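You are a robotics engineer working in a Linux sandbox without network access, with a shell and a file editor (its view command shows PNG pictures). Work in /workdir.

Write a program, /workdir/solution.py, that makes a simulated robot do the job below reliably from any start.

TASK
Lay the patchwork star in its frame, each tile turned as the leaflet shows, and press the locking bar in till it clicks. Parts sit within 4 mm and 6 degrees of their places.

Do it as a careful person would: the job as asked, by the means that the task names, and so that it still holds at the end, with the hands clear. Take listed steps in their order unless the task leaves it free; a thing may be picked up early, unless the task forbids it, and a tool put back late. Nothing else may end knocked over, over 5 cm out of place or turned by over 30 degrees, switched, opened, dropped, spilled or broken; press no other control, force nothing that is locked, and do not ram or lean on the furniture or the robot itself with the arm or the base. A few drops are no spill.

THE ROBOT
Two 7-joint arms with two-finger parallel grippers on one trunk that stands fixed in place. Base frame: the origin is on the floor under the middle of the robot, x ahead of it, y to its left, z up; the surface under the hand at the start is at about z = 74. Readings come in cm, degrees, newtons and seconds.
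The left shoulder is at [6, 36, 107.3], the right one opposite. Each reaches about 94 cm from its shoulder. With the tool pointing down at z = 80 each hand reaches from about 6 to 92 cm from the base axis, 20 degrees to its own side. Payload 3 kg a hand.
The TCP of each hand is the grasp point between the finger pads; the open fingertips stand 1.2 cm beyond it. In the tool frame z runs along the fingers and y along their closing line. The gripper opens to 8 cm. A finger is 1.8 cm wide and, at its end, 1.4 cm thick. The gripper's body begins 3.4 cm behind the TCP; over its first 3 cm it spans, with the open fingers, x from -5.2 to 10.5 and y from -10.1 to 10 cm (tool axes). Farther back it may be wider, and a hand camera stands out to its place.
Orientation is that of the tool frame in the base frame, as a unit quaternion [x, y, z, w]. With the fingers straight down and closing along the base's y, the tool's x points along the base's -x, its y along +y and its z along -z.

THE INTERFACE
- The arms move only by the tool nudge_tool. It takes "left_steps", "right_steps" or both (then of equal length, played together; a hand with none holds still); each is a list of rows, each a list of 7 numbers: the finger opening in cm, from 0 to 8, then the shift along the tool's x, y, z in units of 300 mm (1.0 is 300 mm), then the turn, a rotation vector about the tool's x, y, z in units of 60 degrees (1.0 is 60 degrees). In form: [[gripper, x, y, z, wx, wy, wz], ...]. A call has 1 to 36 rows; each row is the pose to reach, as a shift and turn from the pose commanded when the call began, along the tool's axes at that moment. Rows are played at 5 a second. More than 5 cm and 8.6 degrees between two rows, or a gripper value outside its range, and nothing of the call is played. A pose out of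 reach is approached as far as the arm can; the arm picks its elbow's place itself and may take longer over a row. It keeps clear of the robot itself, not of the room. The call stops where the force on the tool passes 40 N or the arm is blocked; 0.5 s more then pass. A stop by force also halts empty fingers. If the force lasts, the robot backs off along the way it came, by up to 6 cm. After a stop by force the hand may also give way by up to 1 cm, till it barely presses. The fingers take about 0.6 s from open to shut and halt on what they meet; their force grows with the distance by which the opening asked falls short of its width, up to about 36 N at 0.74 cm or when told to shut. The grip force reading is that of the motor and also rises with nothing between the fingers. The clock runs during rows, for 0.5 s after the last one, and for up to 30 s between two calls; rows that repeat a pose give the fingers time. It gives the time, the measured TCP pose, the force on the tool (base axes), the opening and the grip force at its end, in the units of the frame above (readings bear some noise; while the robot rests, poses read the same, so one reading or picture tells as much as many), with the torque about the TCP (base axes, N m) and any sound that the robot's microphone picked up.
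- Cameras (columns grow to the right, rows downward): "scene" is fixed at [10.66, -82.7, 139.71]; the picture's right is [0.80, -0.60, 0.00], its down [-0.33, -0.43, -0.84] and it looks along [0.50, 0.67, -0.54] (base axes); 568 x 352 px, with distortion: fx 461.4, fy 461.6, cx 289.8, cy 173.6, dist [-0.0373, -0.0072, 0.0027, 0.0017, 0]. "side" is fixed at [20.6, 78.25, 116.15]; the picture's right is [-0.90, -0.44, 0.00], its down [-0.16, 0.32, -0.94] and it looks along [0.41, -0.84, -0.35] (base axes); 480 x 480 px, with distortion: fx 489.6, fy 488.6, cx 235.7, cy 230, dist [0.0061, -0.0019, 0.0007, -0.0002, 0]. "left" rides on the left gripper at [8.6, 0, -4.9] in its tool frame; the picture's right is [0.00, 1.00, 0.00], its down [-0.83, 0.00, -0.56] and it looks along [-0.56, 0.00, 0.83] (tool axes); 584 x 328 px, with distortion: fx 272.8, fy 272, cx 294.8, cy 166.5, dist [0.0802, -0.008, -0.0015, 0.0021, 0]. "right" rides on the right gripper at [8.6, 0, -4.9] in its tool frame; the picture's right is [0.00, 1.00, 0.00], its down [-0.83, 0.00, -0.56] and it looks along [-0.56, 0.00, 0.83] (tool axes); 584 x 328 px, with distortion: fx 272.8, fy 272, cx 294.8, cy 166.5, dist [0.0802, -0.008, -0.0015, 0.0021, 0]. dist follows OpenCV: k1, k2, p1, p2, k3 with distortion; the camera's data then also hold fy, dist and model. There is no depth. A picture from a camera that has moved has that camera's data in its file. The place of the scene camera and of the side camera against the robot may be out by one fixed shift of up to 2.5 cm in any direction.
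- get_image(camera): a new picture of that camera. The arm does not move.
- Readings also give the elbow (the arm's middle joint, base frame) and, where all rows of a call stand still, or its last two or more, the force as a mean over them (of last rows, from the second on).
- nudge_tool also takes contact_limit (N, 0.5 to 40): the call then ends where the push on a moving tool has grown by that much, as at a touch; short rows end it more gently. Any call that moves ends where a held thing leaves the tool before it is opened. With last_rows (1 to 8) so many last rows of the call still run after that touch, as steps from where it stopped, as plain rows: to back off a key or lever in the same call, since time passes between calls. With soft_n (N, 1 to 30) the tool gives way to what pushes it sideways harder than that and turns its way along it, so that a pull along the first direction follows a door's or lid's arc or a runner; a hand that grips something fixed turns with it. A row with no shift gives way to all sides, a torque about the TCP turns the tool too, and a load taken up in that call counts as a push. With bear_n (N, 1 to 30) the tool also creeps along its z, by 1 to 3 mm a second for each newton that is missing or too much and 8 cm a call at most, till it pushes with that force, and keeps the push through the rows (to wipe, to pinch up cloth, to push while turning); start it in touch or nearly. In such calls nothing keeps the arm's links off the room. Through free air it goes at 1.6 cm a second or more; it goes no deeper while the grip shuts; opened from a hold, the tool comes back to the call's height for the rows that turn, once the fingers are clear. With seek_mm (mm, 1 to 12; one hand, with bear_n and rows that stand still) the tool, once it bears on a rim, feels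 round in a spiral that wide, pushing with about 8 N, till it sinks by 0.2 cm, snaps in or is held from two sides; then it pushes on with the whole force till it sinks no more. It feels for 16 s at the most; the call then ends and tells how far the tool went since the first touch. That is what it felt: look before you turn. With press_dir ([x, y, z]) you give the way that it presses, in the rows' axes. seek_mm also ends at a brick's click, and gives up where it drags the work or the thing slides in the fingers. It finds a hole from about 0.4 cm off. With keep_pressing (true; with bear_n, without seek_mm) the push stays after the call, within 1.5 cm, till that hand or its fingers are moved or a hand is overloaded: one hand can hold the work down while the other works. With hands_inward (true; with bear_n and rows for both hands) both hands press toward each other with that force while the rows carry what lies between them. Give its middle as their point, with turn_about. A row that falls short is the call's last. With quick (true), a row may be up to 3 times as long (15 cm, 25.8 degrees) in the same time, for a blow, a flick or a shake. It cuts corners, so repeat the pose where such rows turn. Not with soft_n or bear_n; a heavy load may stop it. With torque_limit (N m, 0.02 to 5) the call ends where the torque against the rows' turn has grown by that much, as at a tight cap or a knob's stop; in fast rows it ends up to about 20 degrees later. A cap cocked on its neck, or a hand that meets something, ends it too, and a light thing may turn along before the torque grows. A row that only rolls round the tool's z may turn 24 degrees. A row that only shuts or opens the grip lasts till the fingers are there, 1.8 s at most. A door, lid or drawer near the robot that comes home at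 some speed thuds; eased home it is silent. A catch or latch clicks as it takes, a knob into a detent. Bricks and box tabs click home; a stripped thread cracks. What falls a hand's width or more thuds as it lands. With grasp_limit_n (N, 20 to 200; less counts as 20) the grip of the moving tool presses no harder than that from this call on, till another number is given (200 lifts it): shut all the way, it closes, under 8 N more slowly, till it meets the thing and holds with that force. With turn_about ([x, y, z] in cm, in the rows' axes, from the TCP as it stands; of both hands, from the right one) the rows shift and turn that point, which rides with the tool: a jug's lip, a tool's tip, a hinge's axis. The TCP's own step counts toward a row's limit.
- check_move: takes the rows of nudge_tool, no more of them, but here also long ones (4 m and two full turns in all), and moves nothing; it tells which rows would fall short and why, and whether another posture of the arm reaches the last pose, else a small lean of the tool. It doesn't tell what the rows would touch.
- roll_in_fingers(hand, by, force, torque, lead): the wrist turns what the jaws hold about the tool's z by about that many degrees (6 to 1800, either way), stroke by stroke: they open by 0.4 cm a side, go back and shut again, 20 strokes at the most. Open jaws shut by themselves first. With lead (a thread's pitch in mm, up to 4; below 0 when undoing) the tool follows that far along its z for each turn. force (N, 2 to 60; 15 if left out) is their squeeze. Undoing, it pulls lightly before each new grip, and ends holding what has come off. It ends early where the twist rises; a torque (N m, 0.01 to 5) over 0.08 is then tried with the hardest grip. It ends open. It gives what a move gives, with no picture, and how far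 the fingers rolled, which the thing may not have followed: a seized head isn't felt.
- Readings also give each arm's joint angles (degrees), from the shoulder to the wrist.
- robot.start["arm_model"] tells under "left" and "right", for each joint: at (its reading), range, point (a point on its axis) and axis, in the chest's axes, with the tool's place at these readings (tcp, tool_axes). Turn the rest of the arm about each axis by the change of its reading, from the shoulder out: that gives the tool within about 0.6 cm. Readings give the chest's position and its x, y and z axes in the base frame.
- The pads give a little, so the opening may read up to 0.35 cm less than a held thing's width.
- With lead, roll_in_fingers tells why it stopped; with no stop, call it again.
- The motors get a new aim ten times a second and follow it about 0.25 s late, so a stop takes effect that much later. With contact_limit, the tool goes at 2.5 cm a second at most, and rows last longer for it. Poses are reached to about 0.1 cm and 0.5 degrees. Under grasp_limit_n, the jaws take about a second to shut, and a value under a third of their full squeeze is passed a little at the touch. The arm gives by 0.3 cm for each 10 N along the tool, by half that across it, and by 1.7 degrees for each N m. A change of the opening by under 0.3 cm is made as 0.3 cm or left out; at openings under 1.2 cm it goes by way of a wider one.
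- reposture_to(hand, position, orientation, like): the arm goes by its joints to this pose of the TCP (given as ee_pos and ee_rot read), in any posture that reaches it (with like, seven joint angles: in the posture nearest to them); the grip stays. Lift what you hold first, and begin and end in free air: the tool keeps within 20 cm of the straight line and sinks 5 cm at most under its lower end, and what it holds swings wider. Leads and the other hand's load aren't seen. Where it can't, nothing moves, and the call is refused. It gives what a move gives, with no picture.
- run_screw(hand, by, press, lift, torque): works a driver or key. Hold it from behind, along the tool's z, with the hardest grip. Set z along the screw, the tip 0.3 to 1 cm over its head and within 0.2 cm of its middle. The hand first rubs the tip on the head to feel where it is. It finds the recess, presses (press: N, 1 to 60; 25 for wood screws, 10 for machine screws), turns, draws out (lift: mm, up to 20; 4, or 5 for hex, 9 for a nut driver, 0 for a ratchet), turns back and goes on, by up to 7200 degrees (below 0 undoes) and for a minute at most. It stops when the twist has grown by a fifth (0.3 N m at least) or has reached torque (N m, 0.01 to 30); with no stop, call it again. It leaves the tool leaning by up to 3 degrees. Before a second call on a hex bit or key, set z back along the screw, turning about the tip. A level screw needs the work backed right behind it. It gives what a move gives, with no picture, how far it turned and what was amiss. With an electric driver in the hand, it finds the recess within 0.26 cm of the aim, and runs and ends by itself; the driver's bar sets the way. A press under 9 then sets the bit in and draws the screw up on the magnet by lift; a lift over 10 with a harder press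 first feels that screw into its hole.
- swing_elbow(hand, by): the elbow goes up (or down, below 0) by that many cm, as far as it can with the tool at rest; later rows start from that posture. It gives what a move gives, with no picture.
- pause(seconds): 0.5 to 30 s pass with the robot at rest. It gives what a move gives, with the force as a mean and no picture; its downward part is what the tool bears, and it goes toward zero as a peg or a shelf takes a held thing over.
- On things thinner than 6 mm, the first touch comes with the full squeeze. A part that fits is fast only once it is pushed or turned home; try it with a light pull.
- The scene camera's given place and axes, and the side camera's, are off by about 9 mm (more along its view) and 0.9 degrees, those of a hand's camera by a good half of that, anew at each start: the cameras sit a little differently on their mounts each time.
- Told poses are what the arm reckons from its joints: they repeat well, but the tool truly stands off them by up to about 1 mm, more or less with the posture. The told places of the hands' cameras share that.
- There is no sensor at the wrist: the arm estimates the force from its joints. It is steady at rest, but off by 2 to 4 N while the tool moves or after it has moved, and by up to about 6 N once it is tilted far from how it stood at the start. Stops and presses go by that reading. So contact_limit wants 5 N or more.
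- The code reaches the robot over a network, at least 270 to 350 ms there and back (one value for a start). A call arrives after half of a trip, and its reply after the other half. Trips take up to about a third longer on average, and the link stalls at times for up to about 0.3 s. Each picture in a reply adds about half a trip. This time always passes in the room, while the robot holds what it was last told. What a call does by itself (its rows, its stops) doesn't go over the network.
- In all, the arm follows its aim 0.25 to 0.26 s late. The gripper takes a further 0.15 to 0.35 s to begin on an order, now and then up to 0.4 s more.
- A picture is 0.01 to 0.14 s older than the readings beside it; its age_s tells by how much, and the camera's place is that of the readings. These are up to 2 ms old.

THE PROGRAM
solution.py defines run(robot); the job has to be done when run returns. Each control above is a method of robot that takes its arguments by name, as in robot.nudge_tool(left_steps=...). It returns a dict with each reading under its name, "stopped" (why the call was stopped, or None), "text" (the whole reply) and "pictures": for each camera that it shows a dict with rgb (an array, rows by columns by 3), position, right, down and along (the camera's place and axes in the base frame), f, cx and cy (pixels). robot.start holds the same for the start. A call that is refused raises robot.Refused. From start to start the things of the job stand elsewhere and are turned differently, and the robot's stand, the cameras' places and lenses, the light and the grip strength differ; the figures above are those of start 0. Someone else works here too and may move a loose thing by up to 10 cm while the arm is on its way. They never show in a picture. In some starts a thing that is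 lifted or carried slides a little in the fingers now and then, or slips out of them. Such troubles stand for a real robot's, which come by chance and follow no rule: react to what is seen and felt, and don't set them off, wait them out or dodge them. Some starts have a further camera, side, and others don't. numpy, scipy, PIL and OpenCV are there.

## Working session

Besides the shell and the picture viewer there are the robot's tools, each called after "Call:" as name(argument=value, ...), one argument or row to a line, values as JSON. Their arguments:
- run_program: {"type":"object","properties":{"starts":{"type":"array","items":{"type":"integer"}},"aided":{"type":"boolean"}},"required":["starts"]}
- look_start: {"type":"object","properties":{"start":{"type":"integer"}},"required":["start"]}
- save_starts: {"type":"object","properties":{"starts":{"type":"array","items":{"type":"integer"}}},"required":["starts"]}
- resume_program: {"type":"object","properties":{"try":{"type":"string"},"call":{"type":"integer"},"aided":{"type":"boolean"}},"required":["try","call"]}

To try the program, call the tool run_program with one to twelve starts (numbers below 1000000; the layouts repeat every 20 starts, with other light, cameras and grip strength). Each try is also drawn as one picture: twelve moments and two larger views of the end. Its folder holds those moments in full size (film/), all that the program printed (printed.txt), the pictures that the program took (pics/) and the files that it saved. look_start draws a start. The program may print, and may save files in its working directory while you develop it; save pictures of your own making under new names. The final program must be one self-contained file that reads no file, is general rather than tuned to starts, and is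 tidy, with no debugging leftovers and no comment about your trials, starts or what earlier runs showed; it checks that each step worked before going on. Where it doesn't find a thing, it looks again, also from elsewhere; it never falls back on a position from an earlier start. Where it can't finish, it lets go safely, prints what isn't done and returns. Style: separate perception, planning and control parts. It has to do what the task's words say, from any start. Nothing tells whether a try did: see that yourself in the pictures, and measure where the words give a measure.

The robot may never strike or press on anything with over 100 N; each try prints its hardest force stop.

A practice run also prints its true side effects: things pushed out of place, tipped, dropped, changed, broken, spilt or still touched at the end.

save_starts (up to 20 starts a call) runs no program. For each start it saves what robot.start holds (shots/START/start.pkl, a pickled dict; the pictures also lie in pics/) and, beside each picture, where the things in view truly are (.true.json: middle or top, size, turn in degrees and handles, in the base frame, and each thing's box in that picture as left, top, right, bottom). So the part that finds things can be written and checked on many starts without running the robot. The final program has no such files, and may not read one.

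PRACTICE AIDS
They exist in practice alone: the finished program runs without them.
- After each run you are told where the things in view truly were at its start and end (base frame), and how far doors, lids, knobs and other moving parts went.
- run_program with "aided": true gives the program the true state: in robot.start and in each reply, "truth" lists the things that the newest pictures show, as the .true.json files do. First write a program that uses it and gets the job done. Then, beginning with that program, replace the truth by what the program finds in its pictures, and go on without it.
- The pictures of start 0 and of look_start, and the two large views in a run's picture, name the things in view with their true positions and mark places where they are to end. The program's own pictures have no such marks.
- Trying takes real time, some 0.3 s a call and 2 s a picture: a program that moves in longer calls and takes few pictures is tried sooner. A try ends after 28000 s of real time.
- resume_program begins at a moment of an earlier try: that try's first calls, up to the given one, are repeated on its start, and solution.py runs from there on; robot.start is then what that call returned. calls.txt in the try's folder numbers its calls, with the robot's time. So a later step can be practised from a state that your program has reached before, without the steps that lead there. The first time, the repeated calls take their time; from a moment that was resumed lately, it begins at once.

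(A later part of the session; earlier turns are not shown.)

Call:
run_program(
  starts=[97,100,101,102,103,104,105,106,107,108,109,110],
)

```text
start 97: the program ran to its end; ended at 1003 s after 586 calls; force stops 0; side effects: none; picture: runs/028_start97/film.png
truly, at the start (base frame, cm): plain tile middle [47.0, 10.4, 75.8], turned 159.0 degrees; star point tile middle [79.9, 32.3, 75.4], turned 159.0 degrees; star point tile middle [78.4, -39.3, 75.6], turned 90.0 degrees; plain tile middle [51.8, 18.4, 75.9], turned 23.0 degrees; star point tile middle [60.8, 35.7, 75.9], turned -123.0 degrees; pinwheel tile middle [52.3, -31.0, 75.9], turned 59.0 degrees; pinwheel tile middle [78.5, 22.8, 75.6], turned -142.0 degrees; star point tile middle [72.1, -22.1, 75.9], turned -26.0 degrees; star point tile middle [63.5, 13.2, 75.9], turned -7.0 degrees; pinwheel tile middle [60.1, 20.7, 75.9], turned -96.0 degrees; pinwheel tile middle [62.1, -37.0, 75.9], turned -176.0 degrees; star point tile middle [62.9, -18.8, 75.9], turned 57.0 degrees; plain tile middle [70.8, -39.3, 75.9], turned -171.0 degrees; star point tile middle [72.0, 37.6, 75.9], turned -108.0 degrees; star point tile middle [62.4, -28.9, 75.9], turned 3.0 degrees; plain tile middle [51.2, -39.1, 75.9], turned 60.0 degrees
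truly, at the end (base frame, cm): plain tile middle [68.9, -10.4, 76.7], turned -90.0 degrees; star point tile middle [55.6, -6.0, 76.7], turned -90.0 degrees; star point tile middle [55.8, -1.5, 76.7], turned 0.0 degrees; plain tile middle [69.0, 2.9, 76.7], turned -90.0 degrees; star point tile middle [64.5, 2.9, 76.7], turned -90.0 degrees; pinwheel tile middle [64.5, -6.1, 76.7], turned 0.0 degrees; pinwheel tile middle [60.1, -6.1, 76.7], turned -90.0 degrees; star point tile middle [60.1, -10.6, 76.7], turned 90.0 degrees; star point tile middle [68.9, -6.0, 76.7], turned 180.0 degrees; pinwheel tile middle [64.6, -1.6, 76.7], turned 90.0 degrees; pinwheel tile middle [60.2, -1.7, 76.7], turned -180.0 degrees; star point tile middle [69.0, -1.5, 76.7], turned 90.0 degrees; plain tile middle [55.7, 2.9, 76.7], turned -90.0 degrees; star point tile middle [60.1, 2.9, 76.7], turned 180.0 degrees; star point tile middle [64.5, -10.6, 76.7], turned 0.0 degrees; plain tile middle [55.7, -10.6, 76.7], turned 90.0 degrees
the pinwheel tile of row 3, place 3: seen from near, the grip had no room
The star is laid and the bar has clicked home.

start 100: the program ran to its end; ended at 990 s after 571 calls; force stops 0; side effects: none; picture: runs/028_start100/film.png
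truly, at the start (base frame, cm): plain tile middle [49.3, 6.5, 74.9], turned 13.0 degrees; star point tile middle [68.9, 9.8, 75.9], turned 87.0 degrees; star point tile middle [78.3, -43.2, 75.9], turned -36.0 degrees; plain tile middle [53.6, 23.0, 75.9], turned 122.0 degrees; star point tile middle [84.4, 26.8, 75.4], turned 94.0 degrees; pinwheel tile middle [51.7, -7.7, 75.7], turned -95.0 degrees; pinwheel tile middle [69.6, 33.9, 75.9], turned 125.0 degrees; star point tile middle [75.9, -25.9, 75.9], turned -4.0 degrees; star point tile middle [80.9, 17.7, 75.9], turned -157.0 degrees; pinwheel tile middle [68.4, 26.7, 75.9], turned 84.0 degrees; pinwheel tile middle [66.1, -41.3, 75.9], turned -159.0 degrees; star point tile middle [67.2, -25.9, 75.9], turned 175.0 degrees; plain tile middle [78.1, -32.4, 75.9], turned 75.0 degrees; star point tile middle [73.0, 19.6, 75.9], turned 69.0 degrees; star point tile middle [67.4, -33.9, 75.9], turned 3.0 degrees; plain tile middle [59.3, -34.8, 75.9], turned -168.0 degrees
truly, at the end (base frame, cm): plain tile middle [74.0, -2.2, 76.7], turned -90.0 degrees; star point tile middle [74.0, -6.6, 76.7], turned 90.0 degrees; star point tile middle [65.1, -15.6, 76.7], turned 90.0 degrees; plain tile middle [60.7, -2.2, 76.7], turned -180.0 degrees; star point tile middle [60.6, -6.6, 76.7], turned 0.0 degrees; pinwheel tile middle [69.4, -11.0, 76.7], turned 0.0 degrees; pinwheel tile middle [65.1, -6.6, 76.7], turned 179.0 degrees; star point tile middle [60.6, -11.1, 76.7], turned -90.0 degrees; star point tile middle [65.1, -2.2, 76.7], turned -180.0 degrees; pinwheel tile middle [69.6, -6.6, 76.7], turned 90.0 degrees; pinwheel tile middle [65.0, -11.1, 76.7], turned -90.0 degrees; star point tile middle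 [74.0, -11.1, 76.7], turned 180.0 degrees; plain tile middle [60.7, -15.5, 76.7], turned 0.0 degrees; star point tile middle [69.5, -2.2, 76.7], turned -90.0 degrees; star point tile middle [69.5, -15.6, 76.7], turned 0.0 degrees; plain tile middle [74.1, -15.6, 76.7], turned -90.0 degrees
The star is laid and the bar has clicked home.

start 101: the program ran to its end; ended at 1164 s after 629 calls; force stops 0; side effects: none; picture: runs/028_start101/film.png
truly, at the start (base frame, cm): plain tile middle [46.7, 26.2, 75.8], turned 54.0 degrees; star point tile middle [62.5, 13.3, 75.9], turned 1.0 degrees; star point tile middle [70.7, -36.7, 75.9], turned -94.0 degrees; plain tile middle [55.8, 13.3, 75.9], turned 8.0 degrees; star point tile middle [62.0, 21.1, 75.9], turned 3.0 degrees; pinwheel tile middle [46.0, -17.7, 75.6], turned 16.0 degrees; pinwheel tile middle [79.2, 25.0, 75.5], turned -132.0 degrees; star point tile middle [70.9, -20.9, 75.9], turned -4.0 degrees; star point tile middle [60.7, 36.9, 75.9], turned -117.0 degrees; pinwheel tile middle [69.4, 37.9, 75.9], turned -104.0 degrees; pinwheel tile middle [62.1, -37.0, 75.9], turned -176.0 degrees; star point tile middle [64.3, -20.0, 75.9], turned 119.0 degrees; plain tile middle [72.7, -28.4, 75.9], turned -164.0 degrees; star point tile middle [68.3, 29.4, 75.9], turned 34.0 degrees; star point tile middle [63.8, -29.7, 75.9], turned 141.0 degrees; plain tile middle [54.6, -34.3, 75.9], turned -17.0 degrees
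truly, at the end (base frame, cm): plain tile middle [55.5, -10.3, 76.7], turned 90.0 degrees; star point tile middle [68.7, -1.4, 76.7], turned 90.0 degrees; star point tile middle [59.8, 3.0, 76.7], turned -180.0 degrees; plain tile middle [68.8, 3.0, 76.7], turned -90.0 degrees; star point tile middle [59.9, -10.3, 76.7], turned 90.0 degrees; pinwheel tile middle [59.9, -5.8, 76.7], turned -90.0 degrees; pinwheel tile middle [59.9, -1.4, 76.7], turned -180.0 degrees; star point tile middle [55.4, -1.4, 76.7], turned 0.0 degrees; star point tile middle [68.8, -5.8, 76.7], turned 180.0 degrees; pinwheel tile middle [64.3, -5.8, 76.7], turned 0.0 degrees; pinwheel tile middle [64.3, -1.4, 76.7], turned 90.0 degrees; star point tile middle [64.2, 3.0, 76.7], turned -90.0 degrees; plain tile middle [68.7, -10.3, 76.7], turned -90.0 degrees; star point tile middle [55.4, -5.9, 76.7], turned -89.0 degrees; star point tile middle [64.3, -10.2, 76.7], turned 0.0 degrees; plain tile middle [55.4, 3.0, 76.7], turned 0.0 degrees
the star tile of row 2, place 4: something kept the tile out of its cell
the pinwheel tile of row 3, place 2: seen from near, the grip had no room
The star is laid and the bar has clicked home.

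start 102: the program ran to its end; ended at 943 s after 534 calls; force stops 0; side effects: none; picture: runs/028_start102/film.png
truly, at the start (base frame, cm): plain tile middle [54.0, -10.0, 74.9], turned 61.0 degrees; star point tile middle [72.5, 13.3, 75.9], turned 1.0 degrees; star point tile middle [83.5, -30.9, 75.9], turned 176.0 degrees; plain tile middle [58.1, 28.7, 75.9], turned 118.0 degrees; star point tile middle [74.8, 38.5, 75.9], turned -141.0 degrees; pinwheel tile middle [58.9, -32.9, 75.9], turned -9.0 degrees; pinwheel tile middle [69.0, 31.2, 75.9], turned 168.0 degrees; star point tile middle [80.9, -20.9, 75.9], turned -4.0 degrees; star point tile middle [78.0, 21.7, 75.9], turned 23.0 degrees; pinwheel tile middle [69.5, 20.7, 75.9], turned 5.0 degrees; pinwheel tile middle [72.1, -37.0, 75.9], turned -176.0 degrees; star point tile middle [73.9, -21.2, 75.9], turned -67.0 degrees; plain tile middle [88.4, -39.5, 75.6], turned -172.0 degrees; star point tile middle [80.2, 11.7, 75.9], turned 38.0 degrees; star point tile middle [77.6, -29.5, 75.9], turned 92.0 degrees; plain tile middle [54.0, -24.3, 74.9], turned -104.0 degrees
truly, at the end (base frame, cm): plain tile middle [79.0, 2.8, 76.7], turned -180.0 degrees; star point tile middle [79.0, -1.6, 76.7], turned 90.0 degrees; star point tile middle [74.6, 2.7, 76.7], turned -90.0 degrees; plain tile middle [65.7, 2.8, 76.7], turned 0.0 degrees; star point tile middle [70.1, 2.8, 76.7], turned -180.0 degrees; pinwheel tile middle [74.6, -1.8, 76.7], turned 90.0 degrees; pinwheel tile middle [70.1, -6.0, 76.7], turned -90.0 degrees; star point tile middle [65.7, -6.0, 76.7], turned -90.0 degrees; star point tile middle [70.2, -10.5, 76.7], turned 90.0 degrees; pinwheel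 tile middle [70.1, -1.6, 76.7], turned -180.0 degrees; pinwheel tile middle [74.6, -6.2, 76.7], turned 0.0 degrees; star point tile middle [79.0, -6.1, 76.7], turned -180.0 degrees; plain tile middle [65.8, -10.4, 76.7], turned -90.0 degrees; star point tile middle [65.7, -1.6, 76.7], turned 0.0 degrees; star point tile middle [74.6, -10.7, 76.7], turned 0.0 degrees; plain tile middle [79.0, -10.7, 76.7], turned -180.0 degrees
The star is laid and the bar has clicked home.

start 103: the program ran to its end; ended at 990 s after 545 calls; force stops 0; side effects: none; picture: runs/028_start103/film.png
truly, at the start (base frame, cm): plain tile middle [51.8, 25.5, 75.7], turned 83.0 degrees; star point tile middle [75.8, 25.0, 75.9], turned 51.0 degrees; star point tile middle [74.8, -25.3, 75.9], turned 63.0 degrees; plain tile middle [51.4, 16.5, 75.6], turned -20.0 degrees; star point tile middle [83.8, 27.2, 75.6], turned 139.0 degrees; pinwheel tile middle [52.4, -21.7, 75.9], turned -65.0 degrees; pinwheel tile middle [63.4, 37.6, 75.9], turned -111.0 degrees; star point tile middle [78.5, -18.0, 75.9], turned -100.0 degrees; star point tile middle [78.2, 42.9, 75.9], turned 81.0 degrees; pinwheel tile middle [70.4, 16.9, 75.9], turned 33.0 degrees; pinwheel tile middle [67.1, -32.0, 75.9], turned -176.0 degrees; star point tile middle [66.0, -14.3, 75.9], turned 83.0 degrees; plain tile middle [81.7, -32.5, 75.9], turned -178.0 degrees; star point tile middle [70.9, 40.2, 75.9], turned -142.0 degrees; star point tile middle [65.1, -23.0, 75.9], turned -116.0 degrees; plain tile middle [56.5, -12.8, 75.9], turned 93.0 degrees
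truly, at the end (base frame, cm): plain tile middle [60.8, -5.5, 76.7], turned -179.0 degrees; star point tile middle [69.7, -5.4, 76.7], turned 1.0 degrees; star point tile middle [65.2, -5.4, 76.7], turned 91.0 degrees; plain tile middle [74.1, -5.4, 76.7], turned 91.0 degrees; star point tile middle [60.8, -1.0, 76.7], turned -89.0 degrees; pinwheel tile middle [69.6, -0.9, 76.7], turned 1.0 degrees; pinwheel tile middle [65.2, -1.0, 76.7], turned -89.0 degrees; star point tile middle [60.8, 3.4, 76.7], turned 1.0 degrees; star point tile middle [69.6, 7.9, 76.7], turned -89.0 degrees; pinwheel tile middle [69.6, 3.5, 76.7], turned 91.0 degrees; pinwheel tile middle [65.2, 3.4, 76.7], turned -179.0 degrees; star point tile middle [74.0, 3.5, 76.7], turned 90.0 degrees; plain tile middle [60.7, 7.8, 76.7], turned -89.0 degrees; star point tile middle [74.0, -0.9, 76.7], turned -179.0 degrees; star point tile middle [65.1, 7.8, 76.7], turned -179.0 degrees; plain tile middle [74.0, 7.9, 76.7], turned 91.0 degrees
the pinwheel tile of row 2, place 2: the tile was not where it had been seen
The star is laid and the bar has clicked home.

start 104: the program ran to its end; ended at 960 s after 537 calls; force stops 0; side effects: none; picture: runs/028_start104/film.png
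truly, at the start (base frame, cm): plain tile middle [45.3, 0.7, 75.5], turned -118.0 degrees; star point tile middle [59.1, 23.3, 75.9], turned -51.0 degrees; star point tile middle [70.7, -26.7, 75.9], turned -94.0 degrees; plain tile middle [51.8, 42.1, 75.9], turned 126.0 degrees; star point tile middle [66.3, 47.5, 75.9], turned 25.0 degrees; pinwheel tile middle [44.6, -10.6, 74.9], turned 3.0 degrees; pinwheel tile middle [65.6, 32.4, 75.9], turned -155.0 degrees; star point tile middle [70.9, -10.9, 75.9], turned -4.0 degrees; star point tile middle [74.8, 46.7, 75.9], turned 119.0 degrees; pinwheel tile middle [71.9, 24.4, 75.9], turned -155.0 degrees; pinwheel tile middle [64.7, -23.4, 75.9], turned 1.0 degrees; star point tile middle [63.4, -14.6, 75.9], turned -12.0 degrees; plain tile middle [73.4, -18.5, 75.9], turned 5.0 degrees; star point tile middle [77.7, 32.2, 75.8], turned 48.0 degrees; star point tile middle [77.8, -28.7, 75.8], turned -141.0 degrees; plain tile middle [55.2, -26.1, 75.9], turned -29.0 degrees
truly, at the end (base frame, cm): plain tile middle [68.9, 12.8, 76.7], turned -179.0 degrees; star point tile middle [69.0, 4.0, 76.7], turned -180.0 degrees; star point tile middle [60.0, 12.7, 76.7], turned -179.0 degrees; plain tile middle [55.7, -0.6, 76.7], turned 1.0 degrees; star point tile middle [64.4, 12.8, 76.7], turned -89.0 degrees; pinwheel tile middle [64.6, 8.4, 76.7], turned 90.0 degrees; pinwheel tile middle [64.6, 4.0, 76.7], turned 0.0 degrees; star point tile middle [60.2, -0.6, 76.7], turned 91.0 degrees; star point tile middle [64.7, -0.5, 76.7], turned 1.0 degrees; pinwheel tile middle [60.2, 3.9, 76.7], turned -90.0 degrees; pinwheel tile middle [60.0, 8.3, 76.7], turned -179.0 degrees; star point tile middle [69.0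, 8.4, 76.7], turned 91.0 degrees; plain tile middle [55.6, 12.7, 76.7], turned 91.0 degrees; star point tile middle [55.7, 3.9, 76.7], turned -89.0 degrees; star point tile middle [55.6, 8.3, 76.7], turned 1.0 degrees; plain tile middle [69.1, -0.6, 76.7], turned -179.0 degrees
The star is laid and the bar has clicked home.

start 105: the program ran to its end; ended at 959 s after 541 calls; force stops 0; side effects: none; picture: runs/028_start105/film.png
truly, at the start (base frame, cm): plain tile middle [45.5, 26.0, 75.5], turned 50.0 degrees; star point tile middle [61.4, 24.4, 75.9], turned -180.0 degrees; star point tile middle [74.1, -28.2, 75.9], turned 63.0 degrees; plain tile middle [54.4, 26.1, 75.9], turned 117.0 degrees; star point tile middle [69.3, 37.8, 75.9], turned -87.0 degrees; pinwheel tile middle [46.5, 3.2, 75.7], turned 27.0 degrees; pinwheel tile middle [59.6, 38.8, 75.9], turned 179.0 degrees; star point tile middle [70.9, -10.9, 75.9], turned -4.0 degrees; star point tile middle [76.6, 31.4, 75.9], turned 51.0 degrees; pinwheel tile middle [63.3, 31.2, 75.9], turned -177.0 degrees; pinwheel tile middle [59.9, -29.6, 75.9], turned 94.0 degrees; star point tile middle [62.2, -10.9, 75.9], turned 175.0 degrees; plain tile middle [70.9, -18.8, 75.9], turned -178.0 degrees; star point tile middle [66.3, 45.7, 75.9], turned -66.0 degrees; star point tile middle [64.5, -17.5, 75.9], turned 108.0 degrees; plain tile middle [51.5, -19.5, 75.9], turned -103.0 degrees
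truly, at the end (base frame, cm): plain tile middle [55.6, -0.7, 76.7], turned 0.0 degrees; star point tile middle [69.0, 4.0, 76.7], turned -180.0 degrees; star point tile middle [55.5, 3.8, 76.7], turned -90.0 degrees; plain tile middle [68.8, 12.8, 76.7], turned -180.0 degrees; star point tile middle [64.4, 12.7, 76.7], turned -90.0 degrees; pinwheel tile middle [64.4, 8.3, 76.7], turned 90.0 degrees; pinwheel tile middle [60.0, 8.3, 76.7], turned -179.0 degrees; star point tile middle [60.0, -0.6, 76.7], turned 90.0 degrees; star point tile middle [55.6, 8.2, 76.7], turned 1.0 degrees; pinwheel tile middle [64.4, 3.9, 76.7], turned 0.0 degrees; pinwheel tile middle [59.9, 3.8, 76.7], turned -90.0 degrees; star point tile middle [68.9, 8.4, 76.7], turned 90.0 degrees; plain tile middle [55.5, 12.7, 76.7], turned -90.0 degrees; star point tile middle [60.0, 12.7, 76.7], turned -180.0 degrees; star point tile middle [64.4, -0.5, 76.7], turned 0.0 degrees; plain tile middle [69.0, -0.5, 76.7], turned 0.0 degrees
The star is laid and the bar has clicked home.

start 106: the program ran to its end; ended at 966 s after 562 calls; force stops 0; side effects: none; picture: runs/028_start106/film.png
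truly, at the start (base frame, cm): plain tile middle [49.0, 0.2, 74.9], turned 158.0 degrees; star point tile middle [67.5, 8.3, 75.9], turned 1.0 degrees; star point tile middle [82.6, -42.5, 75.8], turned 118.0 degrees; plain tile middle [60.9, 6.1, 75.9], turned 44.0 degrees; star point tile middle [73.5, 30.7, 75.9], turned 66.0 degrees; pinwheel tile middle [50.4, -35.4, 75.5], turned 66.0 degrees; pinwheel tile middle [69.4, 22.8, 75.9], turned -60.0 degrees; star point tile middle [75.9, -25.9, 75.9], turned -4.0 degrees; star point tile middle [69.5, 15.1, 75.9], turned 16.0 degrees; pinwheel tile middle [77.1, 13.0, 75.9], turned 10.0 degrees; pinwheel tile middle [67.1, -42.0, 75.9], turned -176.0 degrees; star point tile middle [67.2, -25.9, 75.9], turned 175.0 degrees; plain tile middle [77.8, -33.1, 75.9], turned 66.0 degrees; star point tile middle [76.7, 20.2, 75.9], turned -9.0 degrees; star point tile middle [65.7, -35.6, 75.9], turned -86.0 degrees; plain tile middle [55.3, -46.5, 75.9], turned -71.0 degrees
truly, at the end (base frame, cm): plain tile middle [74.0, -2.2, 76.7], turned -90.0 degrees; star point tile middle [69.7, -15.5, 76.7], turned 0.0 degrees; star point tile middle [60.8, -11.0, 76.7], turned -90.0 degrees; plain tile middle [74.1, -15.4, 76.7], turned 90.0 degrees; star point tile middle [65.2, -2.2, 76.7], turned -180.0 degrees; pinwheel tile middle [69.6, -6.6, 76.7], turned 90.0 degrees; pinwheel tile middle [65.2, -6.6, 76.7], turned -180.0 degrees; star point tile middle [60.8, -6.6, 76.7], turned 0.0 degrees; star point tile middle [65.3, -15.5, 76.7], turned 90.0 degrees; pinwheel tile middle [65.2, -11.0, 76.7], turned -90.0 degrees; pinwheel tile middle [69.7, -11.0, 76.7], turned 0.0 degrees; star point tile middle [74.1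, -11.0, 76.7], turned -180.0 degrees; plain tile middle [60.7, -2.2, 76.7], turned 90.0 degrees; star point tile middle [74.0, -6.6, 76.7], turned 90.0 degrees; star point tile middle [69.6, -2.2, 76.7], turned -90.0 degrees; plain tile middle [60.9, -15.6, 76.7], turned 0.0 degrees
The star is laid and the bar has clicked home.

start 107: the program ran to its end; ended at 1149 s after 627 calls; force stops 0; side effects: none; picture: runs/028_start107/film.png
truly, at the start (base frame, cm): plain tile middle [54.1, 6.4, 74.9], turned -43.0 degrees; star point tile middle [80.7, 11.0, 75.9], turned 60.0 degrees; star point tile middle [80.7, -36.7, 75.9], turned -94.0 degrees; plain tile middle [60.3, 21.8, 75.9], turned 54.0 degrees; star point tile middle [88.4, 22.8, 75.6], turned 41.0 degrees; pinwheel tile middle [63.2, -31.9, 75.9], turned -43.0 degrees; pinwheel tile middle [88.6, 33.3, 75.6], turned -17.0 degrees; star point tile middle [79.8, -21.4, 75.9], turned -3.0 degrees; star point tile middle [70.1, 10.4, 75.9], turned -8.0 degrees; pinwheel tile middle [68.1, 36.4, 75.9], turned -120.0 degrees; pinwheel tile middle [87.6, -36.2, 75.8], turned 72.0 degrees; star point tile middle [70.2, -22.5, 75.9], turned -144.0 degrees; plain tile middle [80.9, -28.8, 75.9], turned -178.0 degrees; star point tile middle [76.2, 25.3, 75.9], turned -8.0 degrees; star point tile middle [72.2, -38.0, 75.9], turned -140.0 degrees; plain tile middle [55.8, -19.3, 75.6], turned -148.0 degrees
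truly, at the end (base frame, cm): plain tile middle [65.6, -10.4, 76.7], turned -90.0 degrees; star point tile middle [74.5, -10.4, 76.7], turned 0.0 degrees; star point tile middle [65.5, -1.5, 76.7], turned 0.0 degrees; plain tile middle [78.9, 3.0, 76.7], turned -90.0 degrees; star point tile middle [65.6, -5.9, 76.7], turned -90.0 degrees; pinwheel tile middle [74.4, -1.5, 76.7], turned 90.0 degrees; pinwheel tile middle [70.0, -1.5, 76.7], turned -180.0 degrees; star point tile middle [70.0, -10.5, 76.7], turned 90.0 degrees; star point tile middle [78.9, -5.9, 76.7], turned -180.0 degrees; pinwheel tile middle [74.5, -5.9, 76.7], turned 0.0 degrees; pinwheel tile middle [70.0, -6.0, 76.7], turned -90.0 degrees; star point tile middle [78.8, -1.4, 76.7], turned 90.0 degrees; plain tile middle [78.9, -10.4, 76.7], turned -90.0 degrees; star point tile middle [69.9, 2.9, 76.7], turned -180.0 degrees; star point tile middle [74.3, 2.9, 76.7], turned -90.0 degrees; plain tile middle [65.5, 2.9, 76.7], turned -90.0 degrees
the pinwheel tile of row 3, place 3: seen from near, the grip had no room
the pinwheel tile of row 3, place 3: the fingers didn't get hold of the tile
the pinwheel tile of row 3, place 3: seen from near, the grip had no room
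The star is laid and the bar has clicked home.

start 108: the program ran to its end; ended at 964 s after 557 calls; force stops 0; side effects: none; picture: runs/028_start108/film.png
truly, at the start (base frame, cm): plain tile middle [46.6, 14.8, 75.7], turned 134.0 degrees; star point tile middle [67.3, 22.3, 75.9], turned 111.0 degrees; star point tile middle [77.7, -43.1, 75.8], turned -117.0 degrees; plain tile middle [43.9, -6.6, 74.9], turned 26.0 degrees; star point tile middle [57.9, 22.2, 75.9], turned 143.0 degrees; pinwheel tile middle [47.7, -36.2, 75.9], turned -48.0 degrees; pinwheel tile middle [74.4, 38.0, 75.9], turned 82.0 degrees; star point tile middle [71.3, -22.1, 75.9], turned 99.0 degrees; star point tile middle [74.7, 24.6, 75.9], turned 143.0 degrees; pinwheel tile middle [61.1, 30.9, 75.9], turned -64.0 degrees; pinwheel tile middle [61.6, -37.8, 75.9], turned 5.0 degrees; star point tile middle [58.6, -20.3, 75.9], turned -115.0 degrees; plain tile middle [77.7, -32.8, 75.8], turned -110.0 degrees; star point tile middle [66.1, 37.8, 75.9], turned -172.0 degrees; star point tile middle [66.4, -28.9, 75.9], turned -99.0 degrees; plain tile middle [44.9, -17.6, 75.4], turned 34.0 degrees
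truly, at the end (base frame, cm): plain tile middle [55.6, 2.8, 76.7], turned 0.0 degrees; star point tile middle [64.6, -10.4, 76.7], turned 0.0 degrees; star point tile middle [55.7, -1.6, 76.7], turned 0.0 degrees; plain tile middle [69.0, 2.9, 76.7], turned -90.0 degrees; star point tile middle [69.1, -5.9, 76.7], turned -180.0 degrees; pinwheel tile middle [60.2, -6.1, 76.7], turned -90.0 degrees; pinwheel tile middle [64.6, -1.5, 76.7], turned 91.0 degrees; star point tile middle [60.1, 2.9, 76.7], turned -180.0 degrees; star point tile middle [55.8, -6.0, 76.7], turned -90.0 degrees; pinwheel tile middle [64.6, -5.9, 76.7], turned 0.0 degrees; pinwheel tile middle [60.2, -1.7, 76.7], turned -179.0 degrees; star point tile middle [69.0, -1.5, 76.7], turned 90.0 degrees; plain tile middle [55.7, -10.4, 76.7], turned -90.0 degrees; star point tile middle [64.6, 2.9, 76.7], turned -90.0 degrees; star point tile middle [60.1, -10.6, 76.7], turned 90.0 degrees; plain tile middle [69.0, -10.3, 76.7], turned -90.0 degrees
the plain tile of row 1, place 1: the tile slipped out of the fingers
the plain tile of row 4, place 4: seen from near, the grip had no room
The star is laid and the bar has clicked home.

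start 109: the program ran to its end; ended at 1016 s after 588 calls; force stops 0; side effects: none; picture: runs/028_start109/film.png
truly, at the start (base frame, cm): plain tile middle [50.6, -14.9, 75.5], turned 171.0 degrees; star point tile middle [66.7, 13.8, 75.9], turned -28.0 degrees; star point tile middle [65.7, -34.7, 75.9], turned 18.0 degrees; plain tile middle [58.4, 19.0, 75.9], turned 148.0 degrees; star point tile middle [69.1, 32.7, 75.9], turned -112.0 degrees; pinwheel tile middle [58.4, -40.9, 75.9], turned -57.0 degrees; pinwheel tile middle [78.7, 33.8, 75.9], turned 180.0 degrees; star point tile middle [75.9, -25.9, 75.9], turned -4.0 degrees; star point tile middle [84.8, 22.7, 75.4], turned -7.0 degrees; pinwheel tile middle [76.2, 15.3, 75.9], turned 126.0 degrees; pinwheel tile middle [65.9, -43.1, 75.9], turned -78.0 degrees; star point tile middle [67.2, -25.9, 75.9], turned 175.0 degrees; plain tile middle [82.8, -34.5, 75.8], turned -119.0 degrees; star point tile middle [65.5, 6.5, 75.9], turned -9.0 degrees; star point tile middle [75.2, -32.5, 75.9], turned 82.0 degrees; plain tile middle [56.1, -26.2, 75.9], turned 83.0 degrees
truly, at the end (base frame, cm): plain tile middle [73.9, -2.2, 76.7], turned -90.0 degrees; star point tile middle [69.5, -2.2, 76.7], turned -90.0 degrees; star point tile middle [69.4, -15.5, 76.7], turned 0.0 degrees; plain tile middle [60.5, -2.2, 76.7], turned -180.0 degrees; star point tile middle [65.1, -2.2, 76.7], turned -180.0 degrees; pinwheel tile middle [69.5, -6.6, 76.7], turned 90.0 degrees; pinwheel tile middle [69.5, -11.0, 76.7], turned 0.0 degrees; star point tile middle [65.0, -15.4, 76.7], turned 90.0 degrees; star point tile middle [60.5, -11.0, 76.7], turned -90.0 degrees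; pinwheel tile middle [65.1, -6.6, 76.7], turned -180.0 degrees; pinwheel tile middle [65.1, -11.0, 76.7], turned -90.0 degrees; star point tile middle [73.9, -11.0, 76.7], turned 180.0 degrees; plain tile middle [60.5, -15.5, 76.7], turned -90.0 degrees; star point tile middle [73.9, -6.6, 76.7], turned 90.0 degrees; star point tile middle [60.5, -6.6, 76.7], turned 0.0 degrees; plain tile middle [73.8, -15.5, 76.7], turned 90.0 degrees
the star tile of row 3, place 1: the fingers didn't get hold of the tile
The star is laid and the bar has clicked home.

start 110: the program ran to its end; ended at 1037 s after 600 calls; force stops 0; side effects: none; picture: runs/028_start110/film.png
truly, at the start (base frame, cm): plain tile middle [44.8, -12.8, 74.9], turned 7.0 degrees; star point tile middle [77.9, 24.8, 75.8], turned -125.0 degrees; star point tile middle [77.1, -35.5, 75.9], turned -65.0 degrees; plain tile middle [51.6, 14.3, 75.9], turned 155.0 degrees; star point tile middle [68.9, 13.4, 75.9], turned 108.0 degrees; pinwheel tile middle [45.1, 0.9, 75.5], turned -123.0 degrees; pinwheel tile middle [64.2, 32.8, 75.9], turned 127.0 degrees; star point tile middle [70.9, -20.9, 75.9], turned -4.0 degrees; star point tile middle [70.6, 21.2, 75.9], turned -4.0 degrees; pinwheel tile middle [72.1, 39.3, 75.8], turned 156.0 degrees; pinwheel tile middle [62.1, -37.0, 75.9], turned -176.0 degrees; star point tile middle [59.5, -25.7, 75.9], turned -20.0 degrees; plain tile middle [70.3, -38.4, 75.9], turned -96.0 degrees; star point tile middle [60.3, 14.3, 75.9], turned -10.0 degrees; star point tile middle [77.9, -44.2, 75.7], turned 179.0 degrees; plain tile middle [45.0, -6.3, 75.4], turned -100.0 degrees
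truly, at the end (base frame, cm): plain tile middle [69.0, -10.5, 76.7], turned 90.0 degrees; star point tile middle [55.8, -1.7, 76.7], turned 0.0 degrees; star point tile middle [69.0, -6.1, 76.7], turned -180.0 degrees; plain tile middle [55.7, 2.7, 76.7], turned 0.0 degrees; star point tile middle [60.2, 2.7, 76.7], turned -180.0 degrees; pinwheel tile middle [64.6, -1.7, 76.7], turned 90.0 degrees; pinwheel tile middle [60.2, -1.7, 76.7], turned -180.0 degrees; star point tile middle [69.0, -1.7, 76.7], turned 90.0 degrees; star point tile middle [60.2, -10.5, 76.7], turned 90.0 degrees; pinwheel tile middle [60.2, -6.1, 76.7], turned -90.0 degrees; pinwheel tile middle [64.6, -6.1, 76.7], turned 0.0 degrees; star point tile middle [64.6, 2.7, 76.7], turned -90.0 degrees; plain tile middle [55.8, -10.6, 76.7], turned -90.0 degrees; star point tile middle [64.6, -10.6, 76.7], turned 0.0 degrees; star point tile middle [55.8, -6.2, 76.7], turned -90.0 degrees; plain tile middle [69.0, 2.7, 76.7], turned 0.0 degrees
the plain tile of row 1, place 1: seen from near, the grip had no room
the star tile of row 1, place 2: the tile was not where it had been seen
the pinwheel tile of row 2, place 3: the tile slipped out of the fingers
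The star is laid and the bar has clicked home.
```

```bash
cd /workdir; ls; ls dev dev/src; cat dev/build.sh; wc -l dev/src/*
```

```text
__pycache__
dev
pics
runs
shots
solution.py
start0
view
dev:
bl.sh
build.sh
cal004.pkl
col.py
debug.py
e1.py
e2.py
e3.py
e4.py
e5.py
e6.py
e7.py
ed.py
good012.py
good022.py
good023.py
good024.py
lib.py
m2.py
m3.py
mkff.py
mkstate.py
mksurv.py
mont.py
scenes.pkl
sheet.py
src
st.py
st6.py
sum.py
t1.py
t10.py
t11.py
t12.py
t13.py
t14.py
t15.py
t16.py
t17.py
t18.py
t19.py
t2.py
t20.py
t21.py
t22.py
t23.py
t24.py
t25.py
t26.py
t27.py
t3.py
t4.py
t40.py
t41.py
t42.py
t43.py
t44.py
t45.py
t46.py
t47.py
t48.py
t49.py
t5.py
t50.py
t51.py
t52.py
t53.py
t54.py
t55.py
t56.py
t6.py
t60.py
t61.py
t62.py
t63.py
t64.py
t65.py
t66.py
t7.py
t8.py
t9.py
tail.py
v.py
x10.py
x11.py
x12.py
x13.py
x6.py
x7.py
x8.py
x9.py
xbase.py

dev/src:
10_geometry.py
20_things.py
30_views.py
32_tiles.py
34_frame.py
36_bar.py
37_calibration.py
38_scene.py
50_reach.py
52_tiles_plan.py
54_bar_plan.py
70_arm.py
72_workplace.py
74_tile_layer.py
76_bar_fitter.py
90_run.py
#!/bin/bash
# build.sh [extra files...]  -> solution.py
cd /workdir
cat dev/src/*.py "$@" | python3 -c "import sys; print(sys.stdin.read().rstrip())" > solution.py
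python3 -m py_compile solution.py && wc -l solution.py
   158 dev/src/10_geometry.py
    94 dev/src/20_things.py
   389 dev/src/30_views.py
   172 dev/src/32_tiles.py
   130 dev/src/34_frame.py
   153 dev/src/36_bar.py
    70 dev/src/37_calibration.py
   251 dev/src/38_scene.py
    90 dev/src/50_reach.py
   264 dev/src/52_tiles_plan.py
   138 dev/src/54_bar_plan.py
   115 dev/src/70_arm.py
   187 dev/src/72_workplace.py
   249 dev/src/74_tile_layer.py
   229 dev/src/76_bar_fitter.py
    17 dev/src/90_run.py
  2706 total
```

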